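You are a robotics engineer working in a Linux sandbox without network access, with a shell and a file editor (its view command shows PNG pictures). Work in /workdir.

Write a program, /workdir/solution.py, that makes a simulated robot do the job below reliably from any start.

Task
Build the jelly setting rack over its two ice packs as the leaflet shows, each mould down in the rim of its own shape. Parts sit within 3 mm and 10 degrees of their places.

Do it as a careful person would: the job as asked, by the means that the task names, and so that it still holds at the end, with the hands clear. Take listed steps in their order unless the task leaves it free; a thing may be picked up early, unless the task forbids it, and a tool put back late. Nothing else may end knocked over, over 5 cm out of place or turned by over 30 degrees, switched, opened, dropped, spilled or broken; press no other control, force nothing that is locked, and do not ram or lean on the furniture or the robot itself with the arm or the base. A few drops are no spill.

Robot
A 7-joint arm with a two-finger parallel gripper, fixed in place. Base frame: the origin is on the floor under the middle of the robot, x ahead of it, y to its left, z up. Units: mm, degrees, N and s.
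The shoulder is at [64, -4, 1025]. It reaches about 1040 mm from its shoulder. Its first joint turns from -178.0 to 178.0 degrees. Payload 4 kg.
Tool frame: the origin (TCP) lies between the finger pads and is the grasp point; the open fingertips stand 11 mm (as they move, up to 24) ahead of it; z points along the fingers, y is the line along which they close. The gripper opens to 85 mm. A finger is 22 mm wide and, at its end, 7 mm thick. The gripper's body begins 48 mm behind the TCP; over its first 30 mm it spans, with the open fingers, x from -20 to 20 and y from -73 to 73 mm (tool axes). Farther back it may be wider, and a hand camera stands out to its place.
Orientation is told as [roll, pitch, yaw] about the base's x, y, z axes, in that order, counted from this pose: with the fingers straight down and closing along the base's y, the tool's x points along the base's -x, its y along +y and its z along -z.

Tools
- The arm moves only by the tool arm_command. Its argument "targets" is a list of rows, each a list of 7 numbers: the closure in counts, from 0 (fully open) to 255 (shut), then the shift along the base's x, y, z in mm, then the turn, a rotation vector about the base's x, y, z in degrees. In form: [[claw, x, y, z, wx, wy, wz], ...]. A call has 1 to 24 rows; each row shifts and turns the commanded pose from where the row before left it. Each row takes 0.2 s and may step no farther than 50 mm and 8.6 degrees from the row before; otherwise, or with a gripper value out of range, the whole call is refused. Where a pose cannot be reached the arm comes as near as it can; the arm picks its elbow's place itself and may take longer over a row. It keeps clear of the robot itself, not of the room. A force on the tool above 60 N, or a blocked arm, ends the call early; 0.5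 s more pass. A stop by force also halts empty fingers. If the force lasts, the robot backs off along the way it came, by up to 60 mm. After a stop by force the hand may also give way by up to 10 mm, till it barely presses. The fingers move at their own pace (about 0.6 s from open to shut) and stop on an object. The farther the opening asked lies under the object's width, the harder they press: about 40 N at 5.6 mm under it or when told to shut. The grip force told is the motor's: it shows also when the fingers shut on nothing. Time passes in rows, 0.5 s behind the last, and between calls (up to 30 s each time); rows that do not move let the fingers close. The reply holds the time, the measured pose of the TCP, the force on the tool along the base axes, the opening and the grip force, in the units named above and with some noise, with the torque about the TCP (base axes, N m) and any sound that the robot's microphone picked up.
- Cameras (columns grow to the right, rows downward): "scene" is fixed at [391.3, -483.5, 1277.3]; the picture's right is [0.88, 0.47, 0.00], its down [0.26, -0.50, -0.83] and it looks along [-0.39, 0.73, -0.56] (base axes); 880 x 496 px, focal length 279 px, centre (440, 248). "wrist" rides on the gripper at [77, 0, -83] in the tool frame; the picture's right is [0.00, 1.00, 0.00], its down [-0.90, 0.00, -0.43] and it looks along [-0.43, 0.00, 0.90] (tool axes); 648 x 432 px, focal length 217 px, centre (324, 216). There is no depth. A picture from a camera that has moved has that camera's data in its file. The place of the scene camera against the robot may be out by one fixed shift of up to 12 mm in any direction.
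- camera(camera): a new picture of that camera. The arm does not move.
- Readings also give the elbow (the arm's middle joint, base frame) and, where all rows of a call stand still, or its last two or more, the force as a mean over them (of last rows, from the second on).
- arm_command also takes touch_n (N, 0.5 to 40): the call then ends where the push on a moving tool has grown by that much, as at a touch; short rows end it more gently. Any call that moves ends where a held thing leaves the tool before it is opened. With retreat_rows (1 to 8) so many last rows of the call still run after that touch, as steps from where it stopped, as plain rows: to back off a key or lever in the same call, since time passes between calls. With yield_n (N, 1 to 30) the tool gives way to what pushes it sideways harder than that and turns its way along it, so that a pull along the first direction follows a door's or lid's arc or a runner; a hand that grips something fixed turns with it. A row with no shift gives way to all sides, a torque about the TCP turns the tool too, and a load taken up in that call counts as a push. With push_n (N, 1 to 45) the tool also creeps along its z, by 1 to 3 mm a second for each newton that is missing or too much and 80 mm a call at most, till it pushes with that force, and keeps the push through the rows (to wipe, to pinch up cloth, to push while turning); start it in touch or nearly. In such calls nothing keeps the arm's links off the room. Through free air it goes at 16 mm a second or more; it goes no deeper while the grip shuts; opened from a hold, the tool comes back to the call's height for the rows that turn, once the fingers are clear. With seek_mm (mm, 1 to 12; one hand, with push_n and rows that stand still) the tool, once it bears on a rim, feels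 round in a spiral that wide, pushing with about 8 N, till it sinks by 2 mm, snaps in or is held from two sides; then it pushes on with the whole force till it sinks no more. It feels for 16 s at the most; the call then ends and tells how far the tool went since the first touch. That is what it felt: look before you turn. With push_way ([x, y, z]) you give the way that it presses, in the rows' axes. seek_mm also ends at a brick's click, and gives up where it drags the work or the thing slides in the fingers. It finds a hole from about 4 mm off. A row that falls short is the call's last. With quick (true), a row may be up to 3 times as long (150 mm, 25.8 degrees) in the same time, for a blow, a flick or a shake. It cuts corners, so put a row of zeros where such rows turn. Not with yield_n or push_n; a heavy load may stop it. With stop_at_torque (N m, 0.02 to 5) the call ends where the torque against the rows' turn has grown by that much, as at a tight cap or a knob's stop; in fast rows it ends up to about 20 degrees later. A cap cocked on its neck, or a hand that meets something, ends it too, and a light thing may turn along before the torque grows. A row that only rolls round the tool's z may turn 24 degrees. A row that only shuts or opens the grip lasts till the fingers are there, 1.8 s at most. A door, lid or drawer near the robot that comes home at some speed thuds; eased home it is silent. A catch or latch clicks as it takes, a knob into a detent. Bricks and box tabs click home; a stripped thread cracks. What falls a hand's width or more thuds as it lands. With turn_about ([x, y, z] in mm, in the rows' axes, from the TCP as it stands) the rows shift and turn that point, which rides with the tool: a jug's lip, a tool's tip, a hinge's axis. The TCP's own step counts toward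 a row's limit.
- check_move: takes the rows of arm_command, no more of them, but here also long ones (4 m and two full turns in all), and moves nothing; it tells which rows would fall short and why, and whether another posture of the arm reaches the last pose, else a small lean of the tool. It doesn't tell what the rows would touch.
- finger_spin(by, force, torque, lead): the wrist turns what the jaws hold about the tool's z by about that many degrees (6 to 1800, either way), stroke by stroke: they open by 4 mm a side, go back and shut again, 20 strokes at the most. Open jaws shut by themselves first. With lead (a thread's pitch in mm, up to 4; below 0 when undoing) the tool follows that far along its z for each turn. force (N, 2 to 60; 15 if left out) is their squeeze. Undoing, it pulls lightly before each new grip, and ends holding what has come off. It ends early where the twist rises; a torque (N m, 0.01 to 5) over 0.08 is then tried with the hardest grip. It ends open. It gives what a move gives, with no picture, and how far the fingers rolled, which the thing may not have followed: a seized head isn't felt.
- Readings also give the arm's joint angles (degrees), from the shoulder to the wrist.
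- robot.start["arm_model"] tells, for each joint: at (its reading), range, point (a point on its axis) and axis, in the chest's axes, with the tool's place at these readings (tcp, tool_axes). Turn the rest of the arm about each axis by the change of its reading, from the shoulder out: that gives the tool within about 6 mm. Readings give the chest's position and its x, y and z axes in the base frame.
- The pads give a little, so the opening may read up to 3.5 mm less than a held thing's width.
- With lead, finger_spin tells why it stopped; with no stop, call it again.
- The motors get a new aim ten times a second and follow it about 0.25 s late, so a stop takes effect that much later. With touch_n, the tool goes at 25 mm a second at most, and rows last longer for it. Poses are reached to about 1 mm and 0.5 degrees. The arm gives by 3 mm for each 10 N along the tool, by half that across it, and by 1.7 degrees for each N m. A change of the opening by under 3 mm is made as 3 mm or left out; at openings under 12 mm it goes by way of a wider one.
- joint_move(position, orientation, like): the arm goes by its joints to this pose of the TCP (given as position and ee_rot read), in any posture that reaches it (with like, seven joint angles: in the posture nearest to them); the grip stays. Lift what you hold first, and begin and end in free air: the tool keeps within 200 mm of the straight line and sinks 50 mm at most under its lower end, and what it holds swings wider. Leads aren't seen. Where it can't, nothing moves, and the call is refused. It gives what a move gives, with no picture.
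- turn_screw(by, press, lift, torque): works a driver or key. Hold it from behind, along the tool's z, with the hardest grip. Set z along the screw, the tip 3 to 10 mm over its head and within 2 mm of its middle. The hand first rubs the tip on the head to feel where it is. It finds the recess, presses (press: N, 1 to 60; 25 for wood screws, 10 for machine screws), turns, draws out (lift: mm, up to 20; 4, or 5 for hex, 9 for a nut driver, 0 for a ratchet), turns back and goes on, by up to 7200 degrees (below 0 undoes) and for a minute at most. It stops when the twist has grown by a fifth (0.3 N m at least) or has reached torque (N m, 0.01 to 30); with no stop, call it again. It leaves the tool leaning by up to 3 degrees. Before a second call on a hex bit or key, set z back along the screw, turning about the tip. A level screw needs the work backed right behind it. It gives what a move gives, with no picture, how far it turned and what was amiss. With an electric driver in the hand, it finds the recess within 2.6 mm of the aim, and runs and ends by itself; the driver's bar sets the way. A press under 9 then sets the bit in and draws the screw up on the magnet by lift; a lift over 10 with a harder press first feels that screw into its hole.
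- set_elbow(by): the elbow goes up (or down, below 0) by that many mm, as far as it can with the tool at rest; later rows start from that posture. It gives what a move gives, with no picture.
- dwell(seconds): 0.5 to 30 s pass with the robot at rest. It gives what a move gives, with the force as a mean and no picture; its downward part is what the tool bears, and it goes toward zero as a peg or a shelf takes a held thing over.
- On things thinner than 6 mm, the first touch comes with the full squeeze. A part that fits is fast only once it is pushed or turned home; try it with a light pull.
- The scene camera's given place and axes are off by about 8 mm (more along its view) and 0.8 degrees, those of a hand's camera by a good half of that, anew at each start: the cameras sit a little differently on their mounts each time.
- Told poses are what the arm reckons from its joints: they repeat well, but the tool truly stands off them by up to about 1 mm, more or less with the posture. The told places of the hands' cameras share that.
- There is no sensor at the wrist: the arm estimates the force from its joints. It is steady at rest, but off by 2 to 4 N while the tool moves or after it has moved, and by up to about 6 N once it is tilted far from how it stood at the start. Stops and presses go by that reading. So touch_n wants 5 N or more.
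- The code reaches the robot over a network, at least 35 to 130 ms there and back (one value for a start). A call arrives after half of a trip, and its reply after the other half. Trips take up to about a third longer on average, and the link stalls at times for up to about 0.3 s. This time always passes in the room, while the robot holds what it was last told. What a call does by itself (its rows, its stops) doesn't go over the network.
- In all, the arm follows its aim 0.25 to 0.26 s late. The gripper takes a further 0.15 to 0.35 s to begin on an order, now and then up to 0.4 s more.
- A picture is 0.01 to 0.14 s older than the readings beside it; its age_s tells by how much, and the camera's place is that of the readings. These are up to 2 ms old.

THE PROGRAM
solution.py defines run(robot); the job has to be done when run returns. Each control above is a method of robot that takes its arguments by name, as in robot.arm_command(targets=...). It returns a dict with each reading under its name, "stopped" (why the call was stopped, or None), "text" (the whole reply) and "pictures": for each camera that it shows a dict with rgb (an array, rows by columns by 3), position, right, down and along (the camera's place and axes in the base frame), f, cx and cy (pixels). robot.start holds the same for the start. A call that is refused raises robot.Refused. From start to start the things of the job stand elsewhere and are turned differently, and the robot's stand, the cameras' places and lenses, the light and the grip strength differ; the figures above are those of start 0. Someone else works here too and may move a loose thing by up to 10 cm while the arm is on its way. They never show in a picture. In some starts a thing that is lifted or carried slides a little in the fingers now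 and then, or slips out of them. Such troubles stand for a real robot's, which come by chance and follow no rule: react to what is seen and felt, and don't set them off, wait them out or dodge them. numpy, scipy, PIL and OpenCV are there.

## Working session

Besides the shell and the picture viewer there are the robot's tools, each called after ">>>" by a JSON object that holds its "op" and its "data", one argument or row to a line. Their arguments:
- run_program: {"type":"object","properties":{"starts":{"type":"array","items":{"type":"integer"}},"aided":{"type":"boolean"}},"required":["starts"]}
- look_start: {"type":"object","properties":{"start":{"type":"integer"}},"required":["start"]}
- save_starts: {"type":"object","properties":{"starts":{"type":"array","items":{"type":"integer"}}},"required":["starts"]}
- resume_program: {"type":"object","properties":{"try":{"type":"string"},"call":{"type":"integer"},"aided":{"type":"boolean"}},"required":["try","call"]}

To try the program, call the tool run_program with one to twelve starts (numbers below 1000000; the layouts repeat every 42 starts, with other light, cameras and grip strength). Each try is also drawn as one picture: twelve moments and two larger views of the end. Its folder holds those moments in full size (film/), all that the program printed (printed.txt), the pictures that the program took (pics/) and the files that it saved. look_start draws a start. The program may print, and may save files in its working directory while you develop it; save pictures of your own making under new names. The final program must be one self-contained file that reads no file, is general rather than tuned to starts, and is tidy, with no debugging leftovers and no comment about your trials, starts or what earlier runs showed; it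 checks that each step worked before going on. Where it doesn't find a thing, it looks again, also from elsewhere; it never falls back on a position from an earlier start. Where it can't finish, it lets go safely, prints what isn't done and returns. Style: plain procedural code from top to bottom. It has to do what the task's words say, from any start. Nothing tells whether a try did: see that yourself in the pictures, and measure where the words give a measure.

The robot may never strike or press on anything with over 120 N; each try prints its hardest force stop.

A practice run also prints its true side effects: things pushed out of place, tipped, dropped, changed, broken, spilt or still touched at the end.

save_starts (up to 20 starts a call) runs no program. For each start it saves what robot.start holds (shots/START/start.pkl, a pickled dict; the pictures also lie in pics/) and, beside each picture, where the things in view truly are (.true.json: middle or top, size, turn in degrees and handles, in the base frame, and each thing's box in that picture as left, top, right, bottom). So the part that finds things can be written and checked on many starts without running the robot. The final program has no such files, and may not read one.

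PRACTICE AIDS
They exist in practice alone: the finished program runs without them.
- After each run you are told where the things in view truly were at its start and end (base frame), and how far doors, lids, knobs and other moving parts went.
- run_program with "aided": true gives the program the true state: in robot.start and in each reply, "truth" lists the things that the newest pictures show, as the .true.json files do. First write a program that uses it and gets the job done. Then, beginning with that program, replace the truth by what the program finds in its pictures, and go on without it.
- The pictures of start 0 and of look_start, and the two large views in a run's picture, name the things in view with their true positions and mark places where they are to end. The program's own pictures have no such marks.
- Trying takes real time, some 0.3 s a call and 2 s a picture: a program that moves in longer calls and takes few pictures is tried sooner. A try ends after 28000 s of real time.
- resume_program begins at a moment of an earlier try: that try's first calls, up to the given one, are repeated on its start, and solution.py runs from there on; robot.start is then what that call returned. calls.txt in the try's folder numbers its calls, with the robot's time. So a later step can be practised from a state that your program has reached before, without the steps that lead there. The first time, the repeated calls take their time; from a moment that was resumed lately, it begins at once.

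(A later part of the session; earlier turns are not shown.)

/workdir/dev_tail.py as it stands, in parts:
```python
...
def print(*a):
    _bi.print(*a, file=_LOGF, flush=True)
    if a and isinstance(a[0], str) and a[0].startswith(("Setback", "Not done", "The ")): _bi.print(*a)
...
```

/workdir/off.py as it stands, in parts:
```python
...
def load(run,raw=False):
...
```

>>> {"op": "run_program", "data": {
  "starts": [176,134,139,144],
  "aided": true
}}

```text
start 176: the program ran to its end; ended at 613 s after 327 calls; force stops 0; side effects: none; picture: runs/026_start176/film.png
truly, at the start (base frame, mm): ice pan middle [712.0, 272.0, 759.0], turned -79.0 degrees; flat ice pack middle [516.0, 369.0, 753.0], turned -85.0 degrees; flat ice pack middle [522.0, 294.0, 753.0], turned -85.0 degrees; mould deck middle [587.0, 612.0, 761.0], turned -93.0 degrees; deep heart mould middle [623.0, 13.0, 755.0], turned -86.0 degrees; deep heart mould middle [548.0, 8.0, 755.0], turned -86.0 degrees; deep star mould middle [559.0, -142.0, 755.0], turned -86.0 degrees; deep star mould middle [699.0, 18.0, 755.0], turned -86.0 degrees; deep leaf mould middle [707.0, -132.0, 755.0], turned -86.0 degrees; deep leaf mould middle [632.0, -137.0, 755.0], turned -86.0 degrees; mould deck middle [743.0, 604.0, 761.0], turned -93.0 degrees; deep square mould middle [777.0, -52.0, 755.0], turned -86.0 degrees; deep square mould middle [702.0, -57.0, 755.0], turned -86.0 degrees; deep triangle mould middle [557.0, -66.0, 755.0], turned -86.0 degrees; deep triangle mould middle [776.0, 24.0, 755.0], turned -86.0 degrees; deep hexagon mould middle [627.0, -62.0, 755.0], turned -86.0 degrees
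truly, at the end (base frame, mm): ice pan middle [710.0, 279.0, 759.0], turned -79.0 degrees; flat ice pack middle [516.0, 369.0, 753.0], turned -85.0 degrees; flat ice pack middle [522.0, 294.0, 753.0], turned -85.0 degrees; mould deck middle [710.0, 278.0, 786.0], turned -79.0 degrees; deep heart mould middle [623.0, 13.0, 755.0], turned -86.0 degrees; deep heart mould middle [548.0, 8.0, 755.0], turned -86.0 degrees; deep star mould middle [559.0, -142.0, 755.0], turned -86.0 degrees; deep star mould middle [699.0, 18.0, 755.0], turned -86.0 degrees; deep leaf mould middle [707.0, -132.0, 755.0], turned -86.0 degrees; deep leaf mould middle [632.0, -137.0, 755.0], turned -86.0 degrees; mould deck middle [743.0, 604.0, 761.0], turned -93.0 degrees; deep square mould middle [777.0, -52.0, 755.0], turned -86.0 degrees; deep square mould middle [702.0, -57.0, 755.0], turned -86.0 degrees; deep triangle mould middle [557.0, -66.0, 755.0], turned -86.0 degrees; deep triangle mould middle [776.0, 24.0, 755.0], turned -86.0 degrees; deep hexagon mould middle [627.0, -62.0, 755.0], turned -86.0 degrees
The rack is built.

start 134: the program ran to its end; ended at 615 s after 336 calls; force stops 0; side effects: none; picture: runs/026_start134/film.png
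truly, at the start (base frame, mm): ice pan middle [712.0, 272.0, 759.0], turned -79.0 degrees; flat ice pack middle [516.0, 369.0, 753.0], turned -85.0 degrees; flat ice pack middle [522.0, 294.0, 753.0], turned -85.0 degrees; mould deck middle [587.0, 612.0, 761.0], turned -93.0 degrees; deep heart mould middle [623.0, 13.0, 755.0], turned -86.0 degrees; deep heart mould middle [548.0, 8.0, 755.0], turned -86.0 degrees; deep star mould middle [559.0, -142.0, 755.0], turned -86.0 degrees; deep star mould middle [699.0, 18.0, 755.0], turned -86.0 degrees; deep leaf mould middle [707.0, -132.0, 755.0], turned -86.0 degrees; deep leaf mould middle [632.0, -137.0, 755.0], turned -86.0 degrees; mould deck middle [743.0, 604.0, 761.0], turned -93.0 degrees; deep square mould middle [777.0, -52.0, 755.0], turned -86.0 degrees; deep square mould middle [702.0, -57.0, 755.0], turned -86.0 degrees; deep triangle mould middle [557.0, -66.0, 755.0], turned -86.0 degrees; deep triangle mould middle [776.0, 24.0, 755.0], turned -86.0 degrees; deep hexagon mould middle [627.0, -62.0, 755.0], turned -86.0 degrees
truly, at the end (base frame, mm): ice pan middle [710.0, 281.0, 759.0], turned -80.0 degrees; flat ice pack middle [516.0, 369.0, 753.0], turned -85.0 degrees; flat ice pack middle [522.0, 294.0, 753.0], turned -85.0 degrees; mould deck middle [709.0, 280.0, 786.0], turned -80.0 degrees; deep heart mould middle [623.0, 13.0, 755.0], turned -86.0 degrees; deep heart mould middle [548.0, 8.0, 755.0], turned -86.0 degrees; deep star mould middle [559.0, -142.0, 755.0], turned -86.0 degrees; deep star mould middle [699.0, 18.0, 755.0], turned -86.0 degrees; deep leaf mould middle [707.0, -132.0, 755.0], turned -86.0 degrees; deep leaf mould middle [632.0, -137.0, 755.0], turned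 -86.0 degrees; mould deck middle [743.0, 604.0, 761.0], turned -93.0 degrees; deep square mould middle [777.0, -52.0, 755.0], turned -86.0 degrees; deep square mould middle [702.0, -57.0, 755.0], turned -86.0 degrees; deep triangle mould middle [557.0, -66.0, 755.0], turned -86.0 degrees; deep triangle mould middle [776.0, 24.0, 755.0], turned -86.0 degrees; deep hexagon mould middle [627.0, -62.0, 755.0], turned -86.0 degrees
The rack is built.

start 139: the program ran to its end; ended at 642 s after 331 calls; force stops 0; side effects: none; picture: runs/026_start139/film.png
truly, at the start (base frame, mm): ice pan middle [627.0, 175.0, 759.0], turned -77.0 degrees; flat ice pack middle [439.0, 261.0, 753.0], turned -87.0 degrees; flat ice pack middle [443.0, 185.0, 753.0], turned -87.0 degrees; mould deck middle [459.0, 505.0, 761.0], turned -93.0 degrees; deep heart mould middle [521.0, -91.0, 755.0], turned -89.0 degrees; deep heart mould middle [446.0, -92.0, 755.0], turned -89.0 degrees; deep star mould middle [450.0, -242.0, 755.0], turned -89.0 degrees; deep star mould middle [596.0, -89.0, 755.0], turned -89.0 degrees; deep leaf mould middle [598.0, -239.0, 755.0], turned -89.0 degrees; deep leaf mould middle [523.0, -241.0, 755.0], turned -89.0 degrees; mould deck middle [614.0, 496.0, 761.0], turned -93.0 degrees; deep square mould middle [671.0, -162.0, 755.0], turned -89.0 degrees; deep square mould middle [596.0, -164.0, 755.0], turned -89.0 degrees; deep triangle mould middle [451.0, -167.0, 755.0], turned -89.0 degrees; deep triangle mould middle [674.0, -87.0, 755.0], turned -89.0 degrees; deep hexagon mould middle [521.0, -166.0, 755.0], turned -89.0 degrees
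truly, at the end (base frame, mm): ice pan middle [625.0, 187.0, 759.0], turned -78.0 degrees; flat ice pack middle [439.0, 261.0, 753.0], turned -87.0 degrees; flat ice pack middle [443.0, 185.0, 753.0], turned -87.0 degrees; mould deck middle [625.0, 188.0, 786.0], turned -77.0 degrees; deep heart mould middle [521.0, -91.0, 755.0], turned -89.0 degrees; deep heart mould middle [446.0, -92.0, 755.0], turned -89.0 degrees; deep star mould middle [450.0, -242.0, 755.0], turned -89.0 degrees; deep star mould middle [596.0, -89.0, 755.0], turned -89.0 degrees; deep leaf mould middle [598.0, -239.0, 755.0], turned -89.0 degrees; deep leaf mould middle [523.0, -241.0, 755.0], turned -89.0 degrees; mould deck middle [614.0, 496.0, 761.0], turned -93.0 degrees; deep square mould middle [671.0, -162.0, 755.0], turned -89.0 degrees; deep square mould middle [596.0, -164.0, 755.0], turned -89.0 degrees; deep triangle mould middle [451.0, -167.0, 755.0], turned -89.0 degrees; deep triangle mould middle [674.0, -87.0, 755.0], turned -89.0 degrees; deep hexagon mould middle [521.0, -166.0, 755.0], turned -89.0 degrees
The rack is built.

start 144: the program ran to its end; ended at 614 s after 330 calls; force stops 0; side effects: none; picture: runs/026_start144/film.png
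truly, at the start (base frame, mm): ice pan middle [749.0, 203.0, 759.0], turned -99.0 degrees; flat ice pack middle [559.0, 318.0, 753.0], turned -95.0 degrees; flat ice pack middle [552.0, 242.0, 753.0], turned -95.0 degrees; mould deck middle [541.0, 524.0, 761.0], turned -91.0 degrees; deep heart mould middle [633.0, -31.0, 755.0], turned -87.0 degrees; deep heart mould middle [558.0, -34.0, 755.0], turned -87.0 degrees; deep star mould middle [565.0, -184.0, 755.0], turned -87.0 degrees; deep star mould middle [708.0, -27.0, 755.0], turned -87.0 degrees; deep leaf mould middle [713.0, -177.0, 755.0], turned -87.0 degrees; deep leaf mould middle [638.0, -180.0, 755.0], turned -87.0 degrees; mould deck middle [697.0, 521.0, 761.0], turned -91.0 degrees; deep square mould middle [784.0, -99.0, 755.0], turned -87.0 degrees; deep square mould middle [709.0, -102.0, 755.0], turned -87.0 degrees; deep triangle mould middle [564.0, -109.0, 755.0], turned -87.0 degrees; deep triangle mould middle [785.0, -24.0, 755.0], turned -87.0 degrees; deep hexagon mould middle [635.0, -106.0, 755.0], turned -87.0 degrees
truly, at the end (base frame, mm): ice pan middle [753.0, 214.0, 759.0], turned -100.0 degrees; flat ice pack middle [559.0, 318.0, 753.0], turned -95.0 degrees; flat ice pack middle [552.0, 242.0, 753.0], turned -95.0 degrees; mould deck middle [752.0, 215.0, 786.0], turned -100.0 degrees; deep heart mould middle [633.0, -31.0, 755.0], turned -87.0 degrees; deep heart mould middle [558.0, -34.0, 755.0], turned -87.0 degrees; deep star mould middle [565.0, -184.0, 755.0], turned -87.0 degrees; deep star mould middle [708.0, -27.0, 755.0], turned -87.0 degrees; deep leaf mould middle [713.0, -177.0, 755.0], turned -87.0 degrees; deep leaf mould middle [638.0, -180.0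, 755.0], turned -87.0 degrees; mould deck middle [697.0, 521.0, 761.0], turned -91.0 degrees; deep square mould middle [784.0, -99.0, 755.0], turned -87.0 degrees; deep square mould middle [709.0, -102.0, 755.0], turned -87.0 degrees; deep triangle mould middle [564.0, -109.0, 755.0], turned -87.0 degrees; deep triangle mould middle [785.0, -24.0, 755.0], turned -87.0 degrees; deep hexagon mould middle [635.0, -106.0, 755.0], turned -87.0 degrees
The rack is built.
```

```bash
cd /workdir; for r in 139 176; do echo == $r; grep -h "refit pan\|CENTR\|CHECK\|lowered\|gripped\|REPLY\|held" runs/026_start$r/log.txt | sed 's/  */ /g' | cut -c1-130 | head -48; done
```

```text
== 139
 gripped left -0.4 width 8.0
 held white deck firm [0.3 -0.2 0.0 | 0.1 -0.1 -0.0] q 0.57 slid [0.3 -0.2 -0.1 | 0.1 -0.2 -0.0] q 0.57 9
 refit pan (626.9 175.5 740.2 y102.6 t0.0) -> (626.8 175.5 740.2 y102.6 t0.0) q 0.83 [9]
 held white deck firm [0.0 -0.1 -0.1 | -0.0 0.0 -0.1] q 0.70 slid [0.0 -0.1 -0.2 | -0.0 -0.0 -0.1] q 0.70 10
 lowered left 0.4 [-0.1 -0.7 0.4] [-0.2 0.1 0.2]
 held white deck firm [0.2 0.1 0.1 | -0.1 0.0 0.0] q 0.70 slid [0.2 0.1 0.3 | -0.1 0.1 0.0] q 0.70 11
 refit pan (626.8 175.5 740.2 y102.6 t0.0) -> (625.9 179.3 740.1 y102.6 t0.0) q 0.81 [11]
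 CENTRE [-0.46 4.39 -1.31] [ 0.1 0.02 -0.08]
 CENTRED [ 0.06 -0.39 1.31]
 refit pan (625.9 179.3 740.2 y102.6 t0.0) -> (626.2 177.6 740.3 y102.6 t0.0) q 0.96 [12, 13]
 CHECK white deck [ 0.9 -0.2 0.2] turn -0.0 tilt 0.1 q 0.68 12
 refit pan (626.2 177.6 740.2 y102.6 t0.0) -> (626.2 177.9 740.3 y102.5 t0.1) q 0.80 [14, 15]
 CHECK white deck [ 0.9 -0.1 -0.1] turn -0.0 tilt 0.2 q 0.70 14
 gripped left -0.2 width 8.0
 REPLY 156.0 stopped in row 19: the force on the tool changed by as much as was asked; the commanded pose now lies on the row's li
 gripped left -0.1 width 8.0
 held white deck firm [-0.3 -0.8 0.1 | 0.2 -0.2 0.0] q 0.55 slid [-0.3 -0.7 0.1 | 0.4 -0.2 0.0] q 0.56 24
 refit pan (626.2 177.9 740.2 y102.5 t0.0) -> (626.2 177.4 740.2 y102.6 t0.0) q 0.81 [24]
 held white deck firm [0.4 0.2 -0.1 | -0.0 0.1 0.0] q 0.69 slid [0.4 0.2 -0.1 | -0.0 0.0 0.0] q 0.70 25
 lowered left 0.0 [1.1 0.3 0. ] [-0.1 0.1 -0.3]
 held white deck firm [0.1 -0.3 -0.1 | -0.1 -0.1 -0.1] q 0.66 slid [0.1 -0.3 -0.2 | -0.0 -0.1 -0.1] q 0.66 26
 refit pan (626.2 177.4 740.2 y102.6 t0.0) -> (626.2 177.5 740.1 y102.5 t0.0) q 0.82 [26]
 CENTRE [-0.38 -0.05 -0.44] [ 0.24 -0.19 0.2 ]
 CENTRED [-0.52 0.15 0.34]
 refit pan (626.2 177.5 740.2 y102.5 t0.0) -> (626.2 177.7 740.1 y102.5 t0.0) q 0.91 [27, 28]
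 CHECK white deck [ 0. 0.6 -0.1] turn -0.0 tilt 0.0 q 0.68 27
 refit pan (626.2 177.7 740.2 y102.5 t0.0) -> (626.2 177.6 740.1 y102.6 t0.1) q 0.79 [29, 30]
 CHECK white deck [ 0.1 0.7 -0.1] turn -0.1 tilt 0.1 q 0.70 29
 gripped left 0.3 width 8.0
 REPLY 284.3 stopped in row 20: the force on the tool changed by as much as was asked; the commanded pose now lies on the row's li
 gripped left 0.3 width 8.0
 held white deck firm [-0.4 -0.4 -0.1 | -0.0 -0.2 0.0] q 0.56 slid [-0.4 -0.4 -0.2 | 0.0 -0.3 -0.0] q 0.56 39
 refit pan (626.2 177.6 740.2 y102.6 t0.0) -> (626.2 177.6 740.2 y102.5 t0.0) q 0.85 [39]
 held white deck firm [-0.2 0.2 -0.1 | -0.1 0.0 0.0] q 0.71 slid [-0.2 0.2 -0.1 | -0.1 0.0 0.0] q 0.71 40
 lowered left 0.3 [ 0.8 -0.2 0.3] [-0.2 0. -0.1]
 held white deck firm [0.3 0.0 -0.2 | 0.1 0.1 -0.0] q 0.67 slid [0.2 -0.0 -0.2 | 0.0 0.0 -0.0] q 0.67 41
 refit pan (626.2 177.6 740.2 y102.5 t0.0) -> (625.5 181.5 740.4 y102.6 t0.0) q 0.81 [41]
 CENTRE [-0.76 3.96 -1.66] [0.16 0.08 0.13]
 CENTRED [0.36 0.04 0.86]
 refit pan (625.5 181.5 740.2 y102.6 t0.0) -> (625.8 180.3 740.4 y102.6 t0.0) q 0.95 [42, 43]
 CHECK white deck [1.2 0.1 0.3] turn -0.1 tilt 0.0 q 0.73 42
 refit pan (625.8 180.3 740.2 y102.6 t0.0) -> (625.9 180.5 740.2 y102.6 t0.0) q 0.81 [44, 45]
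 CHECK white deck [ 1.2 0.2 -0.1] turn -0.1 tilt 0.1 q 0.71 44
 gripped left -0.1 width 8.0
 REPLY 407.1 stopped in row 20: the force on the tool changed by as much as was asked; the commanded pose now lies on the row's li
 gripped left -0.5 width 8.0
 held white deck firm [0.4 -0.6 0.1 | 0.1 -0.1 0.3] q 0.56 slid [0.4 -0.6 0.1 | 0.1 -0.1 0.3] q 0.56 54
 refit pan (625.9 180.5 740.2 y102.6 t0.0) -> (625.8 180.3 740.2 y102.6 t0.0) q 0.82 [54]
== 176
 gripped left 0.4 width 8.1
 held white deck firm [0.2 0.7 0.2 | 0.0 -0.1 0.2] q 0.62 slid [0.1 0.7 0.3 | 0.1 -0.0 0.2] q 0.62 9
 refit pan (710.5 271.8 740.1 y101.0 t0.0) -> (710.3 271.6 740.0 y101.1 t0.0) q 0.81 [9]
 held white deck firm [0.2 -0.4 0.1 | 0.1 -0.1 0.0] q 0.71 slid [0.2 -0.4 0.1 | 0.1 -0.1 0.0] q 0.71 10
 lowered left -0.0 [ 0. 0.4 -0. ] [ 0. 0. -0.]
 held white deck firm [-0.2 -0.4 0.0 | 0.1 0.1 0.1] q 0.72 slid [-0.2 -0.4 0.0 | 0.1 0.1 0.1] q 0.72 11
 refit pan (710.3 271.6 740.1 y101.1 t0.0) -> (711.1 270.4 739.9 y101.1 t0.1) q 0.75 [11]
 CENTRE [ 1.15 -1.3 -1.13] [-0.05 -0.06 -0.02]
 CENTRED [-0.15 0. -0.07]
 refit pan (711.1 270.4 740.1 y101.1 t0.0) -> (710.9 272.2 739.5 y101.1 t0.0) q 0.90 [12, 13]
 CHECK white deck [-1.5 -0. -0.4] turn 0.1 tilt 0.3 q 0.67 12
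 refit pan (710.9 272.2 740.1 y101.1 t0.0) -> (710.6 271.7 739.5 y101.1 t0.1) q 0.89 [14, 15]
 CHECK white deck [-1.3 0.2 -0.3] turn -0.0 tilt 0.1 q 0.71 14
 gripped left -0.1 width 8.1
 REPLY 147.5 stopped in row 19: the force on the tool changed by as much as was asked; the commanded pose now lies on the row's li
 gripped left 0.3 width 8.1
 held white deck firm [-0.2 0.5 0.2 | -0.1 -0.1 0.3] q 0.57 slid [-0.3 0.4 0.6 | -0.2 0.2 0.3] q 0.59 24
 refit pan (710.6 271.7 740.1 y101.1 t0.0) -> (709.9 271.8 740.1 y101.1 t0.0) q 0.84 [24]
 held white deck firm [0.2 0.1 -0.2 | 0.0 -0.1 -0.0] q 0.70 slid [0.1 0.1 -0.1 | 0.0 -0.0 -0.0] q 0.70 25
 lowered left 0.1 [0.3 0.3 0.1] [ 0.1 -0.1 0.2]
 held white deck firm [-0.2 0.0 -0.2 | 0.0 -0.0 0.1] q 0.72 slid [-0.2 0.0 -0.2 | 0.0 -0.0 0.1] q 0.72 26
 refit pan (709.9 271.8 740.1 y101.1 t0.0) -> (711.4 270.5 739.7 y101.1 t0.0) q 0.74 [26]
 CENTRE [ 1.35 -1.62 -1.03] [ 0.34 0.2 -0.16]
 CENTRED [0.05 0.02 0.13]
 refit pan (711.4 270.5 740.1 y101.1 t0.0) -> (710.8 271.8 739.7 y101.1 t0.1) q 0.86 [27, 28]
 CHECK white deck [-1.2 0.1 -0.2] turn 0.2 tilt 0.1 q 0.69 27
 refit pan (710.8 271.8 740.1 y101.1 t0.0) -> (710.8 271.6 739.4 y101.1 t0.1) q 0.89 [29, 30]
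 CHECK white deck [-1.2 0.3 -0.4] turn 0.1 tilt 0.0 q 0.73 29
 gripped left 0.1 width 8.1
 REPLY 272.4 stopped in row 20: the force on the tool changed by as much as was asked; the commanded pose now lies on the row's li
 gripped left -0.3 width 8.1
 held white deck firm [0.1 0.4 -0.0 | 0.0 -0.1 0.0] q 0.61 slid [0.1 0.4 -0.1 | 0.1 -0.1 0.0] q 0.62 39
 refit pan (710.8 271.6 740.1 y101.1 t0.0) -> (709.9 271.7 740.0 y101.1 t0.0) q 0.89 [39]
 held white deck firm [-0.0 -0.1 0.3 | 0.1 -0.1 0.0] q 0.72 slid [0.1 0.0 0.6 | 0.2 -0.1 0.0] q 0.73 40
 lowered left -0.5 [ 0.1 0.3 -0.5] [-0.1 0.2 -0.1]
 held white deck firm [-0.3 -0.2 -0.3 | -0.0 0.2 -0.1] q 0.72 slid [-0.5 -0.2 -0.4 | -0.0 0.1 -0.1] q 0.72 41
 refit pan (709.9 271.7 740.1 y101.1 t0.0) -> (709.2 279.6 739.8 y101.1 t0.0) q 0.65 [41]
 CENTRE [-0.36 8.39 -0.72] [ 0.05 -0.03 0.07]
 CENTRED [-0.14 0.11 0.52]
 refit pan (709.2 279.6 740.1 y101.1 t0.0) -> (709.4 279.4 739.7 y101.0 t0.1) q 0.91 [42, 43]
 CHECK white deck [ 1.1 0.2 -0.2] turn 0.0 tilt 0.5 q 0.70 42
 refit pan (709.4 279.4 740.1 y101.0 t0.0) -> (709.4 279.3 739.6 y100.9 t0.1) q 0.83 [44, 45]
 CHECK white deck [ 1.2 0.6 -0.2] turn -0.1 tilt 0.1 q 0.71 44
 gripped left -0.5 width 8.1
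 REPLY 391.4 stopped in row 20: the force on the tool changed by as much as was asked; the commanded pose now lies on the row's li
 gripped left -0.1 width 8.1
 held white deck firm [0.1 0.3 0.1 | 0.2 -0.0 -0.2] q 0.61 slid [0.1 0.3 0.1 | 0.2 -0.0 -0.2] q 0.61 54
 refit pan (709.4 279.3 740.1 y100.9 t0.0) -> (708.5 279.5 740.0 y101.0 t0.0) q 0.87 [54]
```

```bash
cd /workdir; rm -r src; cp -r src_v7 src; grep -c "def centre" src/5_steps.py; grep -n "as pale as" src/2_vision.py | cut -c1-60; ./build.sh dev
```

```text
0
185:        keep &= edges["tone"].any(1)  # a rim hides its 
1464 solution.py
```

>>> {"op": "run_program", "data": {
  "starts": [177,178,179,180,181,182,183,184],
  "aided": true
}}

```text
start 177: the program ran to its end; ended at 718 s after 472 calls; force stops 0; side effects: none; picture: runs/027_start177/film.png
truly, at the start (base frame, mm): ice pan middle [730.0, 272.0, 759.0], turned -89.0 degrees; flat ice pack middle [553.0, 361.0, 753.0], turned -96.0 degrees; flat ice pack middle [545.0, 286.0, 753.0], turned -96.0 degrees; mould deck middle [568.0, 583.0, 761.0], turned -92.0 degrees; deep heart mould middle [620.0, 32.0, 755.0], turned -88.0 degrees; deep heart mould middle [545.0, 29.0, 755.0], turned -88.0 degrees; deep star mould middle [551.0, -121.0, 755.0], turned -88.0 degrees; deep star mould middle [695.0, 34.0, 755.0], turned -88.0 degrees; deep leaf mould middle [699.0, -116.0, 755.0], turned -88.0 degrees; deep leaf mould middle [624.0, -118.0, 755.0], turned -88.0 degrees; mould deck middle [724.0, 576.0, 761.0], turned -92.0 degrees; deep square mould middle [771.0, -38.0, 755.0], turned -88.0 degrees; deep square mould middle [696.0, -41.0, 755.0], turned -88.0 degrees; deep triangle mould middle [551.0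, -46.0, 755.0], turned -88.0 degrees; deep triangle mould middle [773.0, 37.0, 755.0], turned -88.0 degrees; deep hexagon mould middle [621.0, -43.0, 755.0], turned -88.0 degrees
truly, at the end (base frame, mm): ice pan middle [730.0, 272.0, 759.0], turned -89.0 degrees; mould deck middle [732.0, 272.0, 786.0], turned -89.0 degrees; deep heart mould middle [695.0, 214.0, 783.0], turned 91.0 degrees; deep star mould middle [697.0, 272.0, 783.0], turned -53.0 degrees; deep leaf mould middle [694.0, 329.0, 783.0], turned -89.0 degrees; mould deck middle [732.0, 272.0, 846.0], turned -90.0 degrees; deep square mould middle [696.0, 213.0, 843.0], turned -90.0 degrees; deep square mould middle [769.0, 330.0, 843.0], turned -89.0 degrees; deep triangle mould middle [697.0, 275.0, 843.0], turned -30.0 degrees; deep triangle mould middle [774.0, 273.0, 843.0], turned -89.0 degrees; deep hexagon mould middle [770.0, 214.0, 843.0], turned -89.0 degrees; deep hexagon mould middle [694.0, 329.0, 843.0], turned -89.0 degrees; rack leg middle [788.0, 174.0, 803.0], turned -114.0 degrees; rack leg middle [678.0, 173.0, 803.0], turned -95.0 degrees; rack leg middle [786.0, 370.0, 803.0], turned -95.0 degrees; rack leg middle [676.0, 369.0, 803.0], turned -95.0 degrees
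The rack is built.

start 178: the program ran to its end; ended at 687 s after 444 calls; force stops 0; side effects: none; picture: runs/027_start178/film.png
truly, at the start (base frame, mm): ice pan middle [577.0, 311.0, 759.0], turned -98.0 degrees; flat ice pack middle [388.0, 413.0, 753.0], turned -94.0 degrees; flat ice pack middle [383.0, 337.0, 753.0], turned -94.0 degrees; mould deck middle [430.0, 651.0, 761.0], turned -84.0 degrees; deep heart mould middle [469.0, 105.0, 755.0], turned -91.0 degrees; deep heart mould middle [394.0, 107.0, 755.0], turned -91.0 degrees; deep star mould middle [390.0, -43.0, 755.0], turned -91.0 degrees; deep star mould middle [544.0, 103.0, 755.0], turned -91.0 degrees; deep leaf mould middle [538.0, -46.0, 755.0], turned -91.0 degrees; deep leaf mould middle [463.0, -44.0, 755.0], turned -91.0 degrees; mould deck middle [585.0, 668.0, 761.0], turned -84.0 degrees; deep square mould middle [615.0, 27.0, 755.0], turned -91.0 degrees; deep square mould middle [540.0, 29.0, 755.0], turned -91.0 degrees; deep triangle mould middle [395.0, 32.0, 755.0], turned -91.0 degrees; deep triangle mould middle [622.0, 102.0, 755.0], turned -91.0 degrees; deep hexagon mould middle [465.0, 31.0, 755.0], turned -91.0 degrees
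truly, at the end (base frame, mm): ice pan middle [577.0, 311.0, 759.0], turned -98.0 degrees; mould deck middle [576.0, 310.0, 786.0], turned -98.0 degrees; deep heart mould middle [532.0, 258.0, 783.0], turned 82.0 degrees; deep star mould middle [541.0, 315.0, 783.0], turned -62.0 degrees; deep leaf mould middle [548.0, 373.0, 783.0], turned -98.0 degrees; mould deck middle [576.0, 310.0, 846.0], turned -98.0 degrees; deep square mould middle [532.0, 258.0, 843.0], turned -98.0 degrees; deep square mould middle [621.0, 363.0, 843.0], turned -98.0 degrees; deep triangle mould middle [543.0, 318.0, 843.0], turned -38.0 degrees; deep triangle mould middle [618.0, 305.0, 843.0], turned -97.0 degrees; deep hexagon mould middle [549.0, 373.0, 843.0], turned -98.0 degrees; deep hexagon mould middle [606.0, 248.0, 843.0], turned -98.0 degrees; rack leg middle [645.0, 400.0, 803.0], turned -102.0 degrees; rack leg middle [536.0, 415.0, 803.0], turned -102.0 degrees; rack leg middle [509.0, 220.0, 803.0], turned -102.0 degrees; rack leg middle [617.0, 205.0, 803.0], turned -101.0 degrees
The rack is built.

start 179: the program ran to its end; ended at 737 s after 493 calls; force stops 0; side effects: none; picture: runs/027_start179/film.png
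truly, at the start (base frame, mm): ice pan middle [643.0, 337.0, 759.0], turned -79.0 degrees; flat ice pack middle [457.0, 419.0, 753.0], turned -94.0 degrees; flat ice pack middle [452.0, 343.0, 753.0], turned -94.0 degrees; mould deck middle [472.0, 668.0, 761.0], turned -93.0 degrees; deep heart mould middle [523.0, 92.0, 755.0], turned -93.0 degrees; deep heart mould middle [448.0, 96.0, 755.0], turned -93.0 degrees; deep star mould middle [440.0, -54.0, 755.0], turned -93.0 degrees; deep star mould middle [598.0, 87.0, 755.0], turned -93.0 degrees; deep leaf mould middle [588.0, -62.0, 755.0], turned -93.0 degrees; deep leaf mould middle [513.0, -58.0, 755.0], turned -93.0 degrees; mould deck middle [627.0, 660.0, 761.0], turned -93.0 degrees; deep square mould middle [667.0, 9.0, 755.0], turned -93.0 degrees; deep square mould middle [592.0, 13.0, 755.0], turned -93.0 degrees; deep triangle mould middle [447.0, 21.0, 755.0], turned -93.0 degrees; deep triangle mould middle [676.0, 83.0, 755.0], turned -93.0 degrees; deep hexagon mould middle [517.0, 17.0, 755.0], turned -93.0 degrees
truly, at the end (base frame, mm): ice pan middle [643.0, 337.0, 759.0], turned -79.0 degrees; mould deck middle [644.0, 337.0, 786.0], turned -79.0 degrees; deep heart mould middle [618.0, 273.0, 783.0], turned 101.0 degrees; deep star mould middle [609.0, 329.0, 783.0], turned -115.0 degrees; deep leaf mould middle [596.0, 387.0, 783.0], turned -78.0 degrees; deep leaf mould middle [692.0, 287.0, 783.0], turned -79.0 degrees; mould deck middle [644.0, 336.0, 846.0], turned -80.0 degrees; deep square mould middle [618.0, 273.0, 843.0], turned -79.0 degrees; deep square mould middle [670.0, 401.0, 843.0], turned -170.0 degrees; deep triangle mould middle [609.0, 334.0, 843.0], turned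 -19.0 degrees; deep triangle mould middle [685.0, 344.0, 843.0], turned -79.0 degrees; deep hexagon mould middle [691.0, 287.0, 843.0], turned -80.0 degrees; deep hexagon mould middle [597.0, 387.0, 843.0], turned -79.0 degrees; rack leg middle [608.0, 230.0, 803.0], turned -84.0 degrees; rack leg middle [680.0, 443.0, 803.0], turned -84.0 degrees; rack leg middle [572.0, 423.0, 803.0], turned -83.0 degrees
Setback: the pack has slipped.
The pack has slipped out of the fingers.
The rack is built.

start 180: the program ran to its end; ended at 703 s after 469 calls; force stops 0; side effects: none; picture: runs/027_start180/film.png
truly, at the start (base frame, mm): ice pan middle [597.0, 325.0, 759.0], turned -91.0 degrees; flat ice pack middle [413.0, 419.0, 753.0], turned -88.0 degrees; flat ice pack middle [416.0, 343.0, 753.0], turned -88.0 degrees; mould deck middle [491.0, 671.0, 761.0], turned -91.0 degrees; deep heart mould middle [528.0, 88.0, 755.0], turned -93.0 degrees; deep heart mould middle [453.0, 92.0, 755.0], turned -93.0 degrees; deep star mould middle [446.0, -58.0, 755.0], turned -93.0 degrees; deep star mould middle [603.0, 84.0, 755.0], turned -93.0 degrees; deep leaf mould middle [594.0, -66.0, 755.0], turned -93.0 degrees; deep leaf mould middle [519.0, -62.0, 755.0], turned -93.0 degrees; mould deck middle [647.0, 668.0, 761.0], turned -91.0 degrees; deep square mould middle [673.0, 6.0, 755.0], turned -93.0 degrees; deep square mould middle [598.0, 9.0, 755.0], turned -93.0 degrees; deep triangle mould middle [452.0, 17.0, 755.0], turned -93.0 degrees; deep triangle mould middle [681.0, 80.0, 755.0], turned -93.0 degrees; deep hexagon mould middle [523.0, 13.0, 755.0], turned -93.0 degrees
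truly, at the end (base frame, mm): ice pan middle [597.0, 325.0, 759.0], turned -91.0 degrees; mould deck middle [598.0, 326.0, 786.0], turned -91.0 degrees; deep heart mould middle [561.0, 269.0, 783.0], turned 89.0 degrees; deep star mould middle [563.0, 327.0, 783.0], turned -54.0 degrees; deep leaf mould middle [562.0, 384.0, 783.0], turned -91.0 degrees; mould deck middle [599.0, 326.0, 846.0], turned -90.0 degrees; deep square mould middle [562.0, 269.0, 843.0], turned -91.0 degrees; deep square mould middle [637.0, 385.0, 843.0], turned -91.0 degrees; deep triangle mould middle [565.0, 331.0, 843.0], turned -31.0 degrees; deep triangle mould middle [640.0, 326.0, 843.0], turned -91.0 degrees; deep hexagon mould middle [562.0, 385.0, 843.0], turned -90.0 degrees; deep hexagon mould middle [636.0, 269.0, 843.0], turned -90.0 degrees; rack leg middle [653.0, 228.0, 803.0], turned -89.0 degrees; rack leg middle [542.0, 229.0, 803.0], turned -89.0 degrees; rack leg middle [654.0, 423.0, 803.0], turned -89.0 degrees; rack leg middle [545.0, 425.0, 803.0], turned -92.0 degrees
The rack is built.

start 181: the program ran to its end; ended at 735 s after 496 calls; force stops 0; side effects: none; picture: runs/027_start181/film.png
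truly, at the start (base frame, mm): ice pan middle [627.0, 175.0, 759.0], turned -77.0 degrees; flat ice pack middle [439.0, 261.0, 753.0], turned -87.0 degrees; flat ice pack middle [443.0, 185.0, 753.0], turned -87.0 degrees; mould deck middle [459.0, 505.0, 761.0], turned -93.0 degrees; deep heart mould middle [521.0, -91.0, 755.0], turned -89.0 degrees; deep heart mould middle [446.0, -92.0, 755.0], turned -89.0 degrees; deep star mould middle [450.0, -242.0, 755.0], turned -89.0 degrees; deep star mould middle [596.0, -89.0, 755.0], turned -89.0 degrees; deep leaf mould middle [598.0, -239.0, 755.0], turned -89.0 degrees; deep leaf mould middle [523.0, -241.0, 755.0], turned -89.0 degrees; mould deck middle [614.0, 496.0, 761.0], turned -93.0 degrees; deep square mould middle [671.0, -162.0, 755.0], turned -89.0 degrees; deep square mould middle [596.0, -164.0, 755.0], turned -89.0 degrees; deep triangle mould middle [451.0, -167.0, 755.0], turned -89.0 degrees; deep triangle mould middle [674.0, -87.0, 755.0], turned -89.0 degrees; deep hexagon mould middle [521.0, -166.0, 755.0], turned -89.0 degrees
truly, at the end (base frame, mm): ice pan middle [627.0, 175.0, 759.0], turned -77.0 degrees; mould deck middle [628.0, 175.0, 786.0], turned -77.0 degrees; deep heart mould middle [603.0, 111.0, 783.0], turned 103.0 degrees; deep heart mould middle [651.0, 240.0, 783.0], turned -77.0 degrees; deep star mould middle [594.0, 169.0, 783.0], turned -41.0 degrees; deep leaf mould middle [579.0, 223.0, 783.0], turned -77.0 degrees; mould deck middle [628.0, 174.0, 846.0], turned -77.0 degrees; deep square mould middle [651.0, 238.0, 843.0], turned -77.0 degrees; deep square mould middle [605.0, 109.0, 843.0], turned -77.0 degrees; deep triangle mould middle [593.0, 171.0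, 843.0], turned -17.0 degrees; deep triangle mould middle [667.0, 183.0, 843.0], turned -76.0 degrees; deep hexagon mould middle [677.0, 126.0, 843.0], turned -77.0 degrees; deep hexagon mould middle [579.0, 223.0, 843.0], turned -17.0 degrees; rack leg middle [704.0, 91.0, 803.0], turned -74.0 degrees; rack leg middle [553.0, 258.0, 803.0], turned -75.0 degrees; rack leg middle [660.0, 282.0, 803.0], turned -74.0 degrees
Setback: the fingers came down on something at the star.
The rack is built.

start 182: the program ran to its end; ended at 673 s after 454 calls; force stops 0; side effects: none; picture: runs/027_start182/film.png
truly, at the start (base frame, mm): ice pan middle [622.0, 235.0, 759.0], turned -109.0 degrees; flat ice pack middle [423.0, 310.0, 753.0], turned -89.0 degrees; flat ice pack middle [425.0, 234.0, 753.0], turned -89.0 degrees; mould deck middle [488.0, 565.0, 761.0], turned -90.0 degrees; deep heart mould middle [528.0, -17.0, 755.0], turned -94.0 degrees; deep heart mould middle [453.0, -12.0, 755.0], turned -94.0 degrees; deep star mould middle [443.0, -162.0, 755.0], turned -94.0 degrees; deep star mould middle [603.0, -23.0, 755.0], turned -94.0 degrees; deep leaf mould middle [591.0, -172.0, 755.0], turned -94.0 degrees; deep leaf mould middle [516.0, -167.0, 755.0], turned -94.0 degrees; mould deck middle [644.0, 565.0, 761.0], turned -90.0 degrees; deep square mould middle [671.0, -102.0, 755.0], turned -94.0 degrees; deep square mould middle [596.0, -97.0, 755.0], turned -94.0 degrees; deep triangle mould middle [451.0, -87.0, 755.0], turned -94.0 degrees; deep triangle mould middle [680.0, -28.0, 755.0], turned -94.0 degrees; deep hexagon mould middle [521.0, -92.0, 755.0], turned -94.0 degrees
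truly, at the end (base frame, mm): ice pan middle [622.0, 235.0, 759.0], turned -109.0 degrees; mould deck middle [624.0, 235.0, 786.0], turned -109.0 degrees; deep heart mould middle [570.0, 193.0, 783.0], turned 71.0 degrees; deep star mould middle [591.0, 247.0, 783.0], turned -73.0 degrees; deep leaf mould middle [608.0, 302.0, 783.0], turned -109.0 degrees; mould deck middle [624.0, 236.0, 846.0], turned -109.0 degrees; deep square mould middle [679.0, 278.0, 843.0], turned -109.0 degrees; deep square mould middle [571.0, 192.0, 843.0], turned -109.0 degrees; deep triangle mould middle [593.0, 250.0, 843.0], turned -49.0 degrees; deep triangle mould middle [665.0, 223.0, 843.0], turned -108.0 degrees; deep hexagon mould middle [641.0, 169.0, 843.0], turned -109.0 degrees; deep hexagon mould middle [608.0, 303.0, 843.0], turned -109.0 degrees; rack leg middle [645.0, 124.0, 803.0], turned -108.0 degrees; rack leg middle [604.0, 346.0, 803.0], turned -77.0 degrees; rack leg middle [540.0, 160.0, 803.0], turned -77.0 degrees; rack leg middle [707.0, 311.0, 803.0], turned -78.0 degrees
The rack is built.

start 183: the program ran to its end; ended at 747 s after 496 calls; force stops 0; side effects: none; picture: runs/027_start183/film.png
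truly, at the start (base frame, mm): ice pan middle [622.0, 215.0, 759.0], turned -105.0 degrees; flat ice pack middle [410.0, 317.0, 753.0], turned -84.0 degrees; flat ice pack middle [418.0, 242.0, 753.0], turned -84.0 degrees; mould deck middle [472.0, 548.0, 761.0], turned -91.0 degrees; deep heart mould middle [535.0, 2.0, 755.0], turned -92.0 degrees; deep heart mould middle [460.0, 4.0, 755.0], turned -92.0 degrees; deep star mould middle [456.0, -146.0, 755.0], turned -92.0 degrees; deep star mould middle [610.0, -1.0, 755.0], turned -92.0 degrees; deep leaf mould middle [604.0, -151.0, 755.0], turned -92.0 degrees; deep leaf mould middle [529.0, -148.0, 755.0], turned -92.0 degrees; mould deck middle [628.0, 546.0, 761.0], turned -91.0 degrees; deep square mould middle [681.0, -78.0, 755.0], turned -92.0 degrees; deep square mould middle [606.0, -76.0, 755.0], turned -92.0 degrees; deep triangle mould middle [461.0, -71.0, 755.0], turned -92.0 degrees; deep triangle mould middle [688.0, -3.0, 755.0], turned -92.0 degrees; deep hexagon mould middle [531.0, -73.0, 755.0], turned -92.0 degrees
truly, at the end (base frame, mm): ice pan middle [622.0, 215.0, 759.0], turned -105.0 degrees; mould deck middle [623.0, 215.0, 786.0], turned -104.0 degrees; deep heart mould middle [573.0, 168.0, 783.0], turned 76.0 degrees; deep star mould middle [589.0, 225.0, 783.0], turned -68.0 degrees; deep leaf mould middle [602.0, 280.0, 783.0], turned -104.0 degrees; mould deck middle [623.0, 215.0, 846.0], turned -104.0 degrees; deep square mould middle [674.0, 263.0, 843.0], turned -104.0 degrees; deep square mould middle [574.0, 167.0, 843.0], turned -104.0 degrees; deep triangle mould middle [591.0, 227.0, 843.0], turned -44.0 degrees; deep triangle mould middle [664.0, 205.0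, 843.0], turned -104.0 degrees; deep hexagon mould middle [602.0, 280.0, 843.0], turned -104.0 degrees; deep hexagon mould middle [646.0, 150.0, 843.0], turned -104.0 degrees; rack leg middle [701.0, 297.0, 803.0], turned -98.0 degrees; rack leg middle [594.0, 324.0, 803.0], turned -98.0 degrees; rack leg middle [653.0, 107.0, 803.0], turned -98.0 degrees; rack leg middle [546.0, 134.0, 803.0], turned -99.0 degrees
Setback: the white deck has slipped.
The white deck has slipped out of the fingers.
The rack is built.

start 184: the program ran to its end; ended at 677 s after 468 calls; force stops 0; side effects: none; picture: runs/027_start184/film.png
truly, at the start (base frame, mm): ice pan middle [691.0, 180.0, 759.0], turned -84.0 degrees; flat ice pack middle [508.0, 259.0, 753.0], turned -87.0 degrees; flat ice pack middle [512.0, 183.0, 753.0], turned -87.0 degrees; mould deck middle [572.0, 465.0, 761.0], turned -90.0 degrees; deep heart mould middle [616.0, -91.0, 755.0], turned -85.0 degrees; deep heart mould middle [542.0, -97.0, 755.0], turned -85.0 degrees; deep star mould middle [555.0, -246.0, 755.0], turned -85.0 degrees; deep star mould middle [691.0, -84.0, 755.0], turned -85.0 degrees; deep leaf mould middle [702.0, -234.0, 755.0], turned -85.0 degrees; deep leaf mould middle [628.0, -240.0, 755.0], turned -85.0 degrees; mould deck middle [728.0, 464.0, 761.0], turned -90.0 degrees; deep square mould middle [771.0, -153.0, 755.0], turned -85.0 degrees; deep square mould middle [696.0, -159.0, 755.0], turned -85.0 degrees; deep triangle mould middle [551.0, -171.0, 755.0], turned -85.0 degrees; deep triangle mould middle [769.0, -78.0, 755.0], turned -85.0 degrees; deep hexagon mould middle [621.0, -165.0, 755.0], turned -85.0 degrees
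truly, at the end (base frame, mm): ice pan middle [691.0, 180.0, 759.0], turned -84.0 degrees; mould deck middle [691.0, 181.0, 786.0], turned -84.0 degrees; deep heart mould middle [661.0, 119.0, 783.0], turned 96.0 degrees; deep star mould middle [657.0, 178.0, 783.0], turned -48.0 degrees; deep leaf mould middle [735.0, 127.0, 783.0], turned -84.0 degrees; deep leaf mould middle [649.0, 234.0, 783.0], turned -84.0 degrees; mould deck middle [691.0, 182.0, 846.0], turned -84.0 degrees; deep square mould middle [661.0, 120.0, 843.0], turned -84.0 degrees; deep square mould middle [722.0, 244.0, 843.0], turned -84.0 degrees; deep triangle mould middle [657.0, 183.0, 843.0], turned -24.0 degrees; deep triangle mould middle [733.0, 186.0, 843.0], turned -84.0 degrees; deep hexagon mould middle [734.0, 128.0, 843.0], turned -84.0 degrees; deep hexagon mould middle [649.0, 236.0, 843.0], turned -84.0 degrees; rack leg middle [735.0, 284.0, 803.0], turned -81.0 degrees; rack leg middle [756.0, 89.0, 803.0], turned -82.0 degrees; rack leg middle [647.0, 78.0, 803.0], turned -81.0 degrees
The rack is built.
```

```bash
cd /workdir; ./lg.sh 027_start{177,178,179,180,181,182,183,184} | grep -v "fallen\|real sec\|^  held" | cut -c1-150; python3 t18.py; python3 t19.py 2>/dev/null | grep -A2 "^pack |" ; for r in 177 180 182 184; do grep -h "CHECK white\|CHECK teal" runs/027_start$r/log.txt; grep -A6 -B2 "STEP white" runs/027_start$r/log.txt >/dev/null; done
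```

```text
== 027_start177
  lowered left 1.5 [0.3 0. 1.5] [-0.5 0. -
  CHECK post [ 0.6 -0.7 -0.1] turn 0.0 tilt 3.6 q 0.67 51
  CHECK post [-2.6 4.6 6.6] turn 0.0 tilt 2.4 q 0.72 61
  The rack is built.
== 027_start178
  CHECK post [0.2 1.1 2.2] turn 0.0 tilt 0.0 q 0.69 61
  The rack is built.
== 027_start179
  REPLY 108.3 stopped in row 10: the held thing left the tool; the commanded pose is now the measured one [-2.2, [-2.2, 0.2, 0.1] 11.5 []
  Setback: the pack has slipped.
  The pack has slipped out of the fingers.
  SEARCH pack (589.8 334.1 773.5 y93.6 t12.5) q 0.83
  CHECK post [-0. -0.8 0.3] turn 0.0 tilt 3.8 q 0.62 57
  CHECK post [-1.2 1.8 2.5] turn 0.0 tilt 0.0 q 0.72 67
  The rack is built.
== 027_start180
  nearby post (438.5 229.9 752.6 y-0.0 t0.0) -> (442.5 230.0 752.6 y-0.0 t0.0) q 0.57
  nearby post (442.6 230.0 752.6 y-0.0 t0.0) -> (438.2 230.4 752.6 y-0.0 t0.0) q 0.54
  nearby hexagon (522.9 14.2 742.6 y-2.8 t0.0) -> (519.8 49.7 742.6 y-0.9 t0.0) q 0.79
  nearby hexagon (519.8 49.7 742.6 y-0.9 t0.0) -> (517.9 78.1 742.6 y1.4 t0.0) q 0.82
  The rack is built.
== 027_start181
  Setback: the fingers came down on something at the star.
  SEARCH star (465.1 -217.4 744.4 y0.8 t0.0) q 0.97
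  CHECK post [-1. 2.1 3.3] turn 0.0 tilt 2.6 q 0.76 68
  The rack is built.
== 027_start182
  CHECK post [0.5 2.1 2. ] turn 0.0 tilt 0.0 q 0.68 61
  The rack is built.
== 027_start183
  REPLY 140.5 stopped in row 8: the held thing left the tool; the commanded pose is now the measured one [0.2, 0 [0.2, 0.1, -1.5] 0.0 []
  Setback: the white deck has slipped.
  The white deck has slipped out of the fingers.
  SEARCH white deck (490.3 469.9 754.0 y85.7 t4.1) q 0.64
  CHECK post [ 0.1 -0.5 0.5] turn 0.0 tilt 0.4 q 0.54 66
  CHECK post [-5.9 4.7 0.3] turn 0.0 tilt 7.4 q 0.69 68
  The rack is built.
== 027_start184
  CHECK post [-0.3 1.1 2.5] turn 0.0 tilt 1.6 q 0.75 64
  CHECK teal deck [0.3 0.7 1.1] turn 0.4 tilt 0.0 q 0.54 71
  The rack is built.
deep square mould 80 [1.61 2.87 3.45 3.75]
deep hexagon mould 40 [1.36 2.5  2.98 3.02]
deep leaf mould 80 [1.24 2.19 2.7  2.89]
rack leg 0 
mould deck 98 [1.   2.   2.24 2.24]
[(np.float64(3.8), '025_start170'), (np.float64(3.4), '027_start180'), (np.float64(3.3), '025_start174'), (np.float64(3.3), '023_start134'), (np.float64(3.2), '027_start182'), (np.float64(3.0), '025_start176'), (np.float64(3.0), '023_start137'), (np.float64(2.9), '027_start177'), (np.float64(2.9), '025_start144'), (np.float64(2.7), '025_start173'), (np.float64(2.6), '027_start183'), (np.float64(2.6), '024_start169')] 59
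pack | white | low | post | teal | up
mean [ 0.38  0.14  0.03  0.02 -0.04  0.07  0.22  0.15  0.04  0.31  0.12  0.    0.17 -0.09  0.07  0.28  0.13  0.02]
std  [0.31 0.23 0.21 0.56 0.52 0.17 0.19 0.15 0.14 0.2  0.2  0.   0.37 0.39 0.2  0.16 0.16 0.11]
  CHECK white deck [-0.5 -1.3  0.1] turn 0.1 tilt 0.2 q 0.61 19
  CHECK teal deck [-0.4 -0.2  0.5] turn -0.1 tilt 0.1 q 0.68 70
  CHECK white deck [ 0.9 -0.4  0.3] turn 0.2 tilt 0.1 q 0.68 19
  CHECK teal deck [-0.3 -0.6  0.7] turn 0.5 tilt 0.0 q 0.83 71
  CHECK white deck [ 0.1 -0.5  0.5] turn 0.0 tilt 0.2 q 0.68 19
  CHECK teal deck [0.4 0.1 0.4] turn -0.0 tilt 0.2 q 0.72 66
  CHECK white deck [0.5 0.5 0.5] turn -0.2 tilt 0.3 q 0.57 19
  CHECK teal deck [0.3 0.7 1.1] turn 0.4 tilt 0.0 q 0.54 71
```

```bash
cd /workdir; cat > t20.py <<'E'
import pickle,glob,re,numpy as np
np.set_printoptions(precision=2,suppress=True,linewidth=200)
N={'deep square mould':(-58,37),'deep hexagon mould':(58,37),'deep leaf mould':(58,37)}
E={}; 
for d in sorted(glob.glob('runs/018*')+glob.glob('runs/02[2-57-9]*')+glob.glob('runs/03*')):
    try: m=pickle.load(open(d+'/meta.pkl','rb'))
    except Exception: continue
    T=[(v['truth']['things'] if isinstance(v['truth'],dict) else v['truth']) for v in m['views'] if v['truth']]
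    if not T or 'The rack is built' not in open(d+'/log.txt').read(): continue
    st=m['state']['things']
    def P(t): return t['pose'] if t['on'] is None else P(t['on'])@t['pose']
    def last(name,z): 
        return [[np.array(t['centre'][:2]) for t in tr if t['name']==name and abs(t['centre'][2]-z)<2] for tr in T if any(t['name']==name and abs(t['centre'][2]-z)<2 for t in tr)]
    pan=last('ice pan',759)[-1][0]; wh=last('mould deck',786)[-1][0]; te=last('mould deck',846)[-1][0]
    E.setdefault('white-pan',[]).append(wh-pan); E.setdefault('teal-white',[]).append(te-wh)
    for name,z,c,deck in (('deep square mould',843,te,'teal deck'),('deep hexagon mould',843,te,'teal deck'),('deep leaf mould',783,wh,'white deck')):
        R=P([t for t in st if t['kind']==deck][0])[:2,:2]
        for p in [x for x in last(name,z) if len(x)==2][-1]:
            o=min((R@N[name],-R@N[name]),key=lambda o:np.linalg.norm(p-c-o))
            E.setdefault(name[5:-6]+(' far' if o[0]>0 else ' near'),[]).append(p-c-o)
for k,v in E.items(): v=np.array(v); print(k.ljust(14),len(v),v.mean(0),v.std(0))
E
python3 t20.py
```

```text
Traceback (most recent call last):
  File "/workdir/t20.py", line 18, in <module>
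    for p in [x for x in last(name,z) if len(x)==2][-1]:
             ~~~~~~~~~~~~~~~~~~~~~~~~~~~~~~~~~~~~~~^^^^
IndexError: list index out of range
```

```bash
cd /workdir; sed -i 's/for p in \[x for x in last(name,z) if len(x)==2\]\[-1\]:/for p in ([[]]+[x for x in last(name,z) if len(x)==2])[-1]:/' t20.py; python3 t20.py
```

```text
white-pan      47 [0.21 0.09] [0.85 0.65]
teal-white     47 [0.13 0.13] [0.64 0.61]
square far     40 [0.49 0.04] [0.54 0.69]
square near    40 [ 0.41 -0.04] [0.52 0.63]
leaf far       40 [0.29 0.12] [0.78 0.64]
leaf near      40 [ 0.26 -0.1 ] [0.53 0.49]
```

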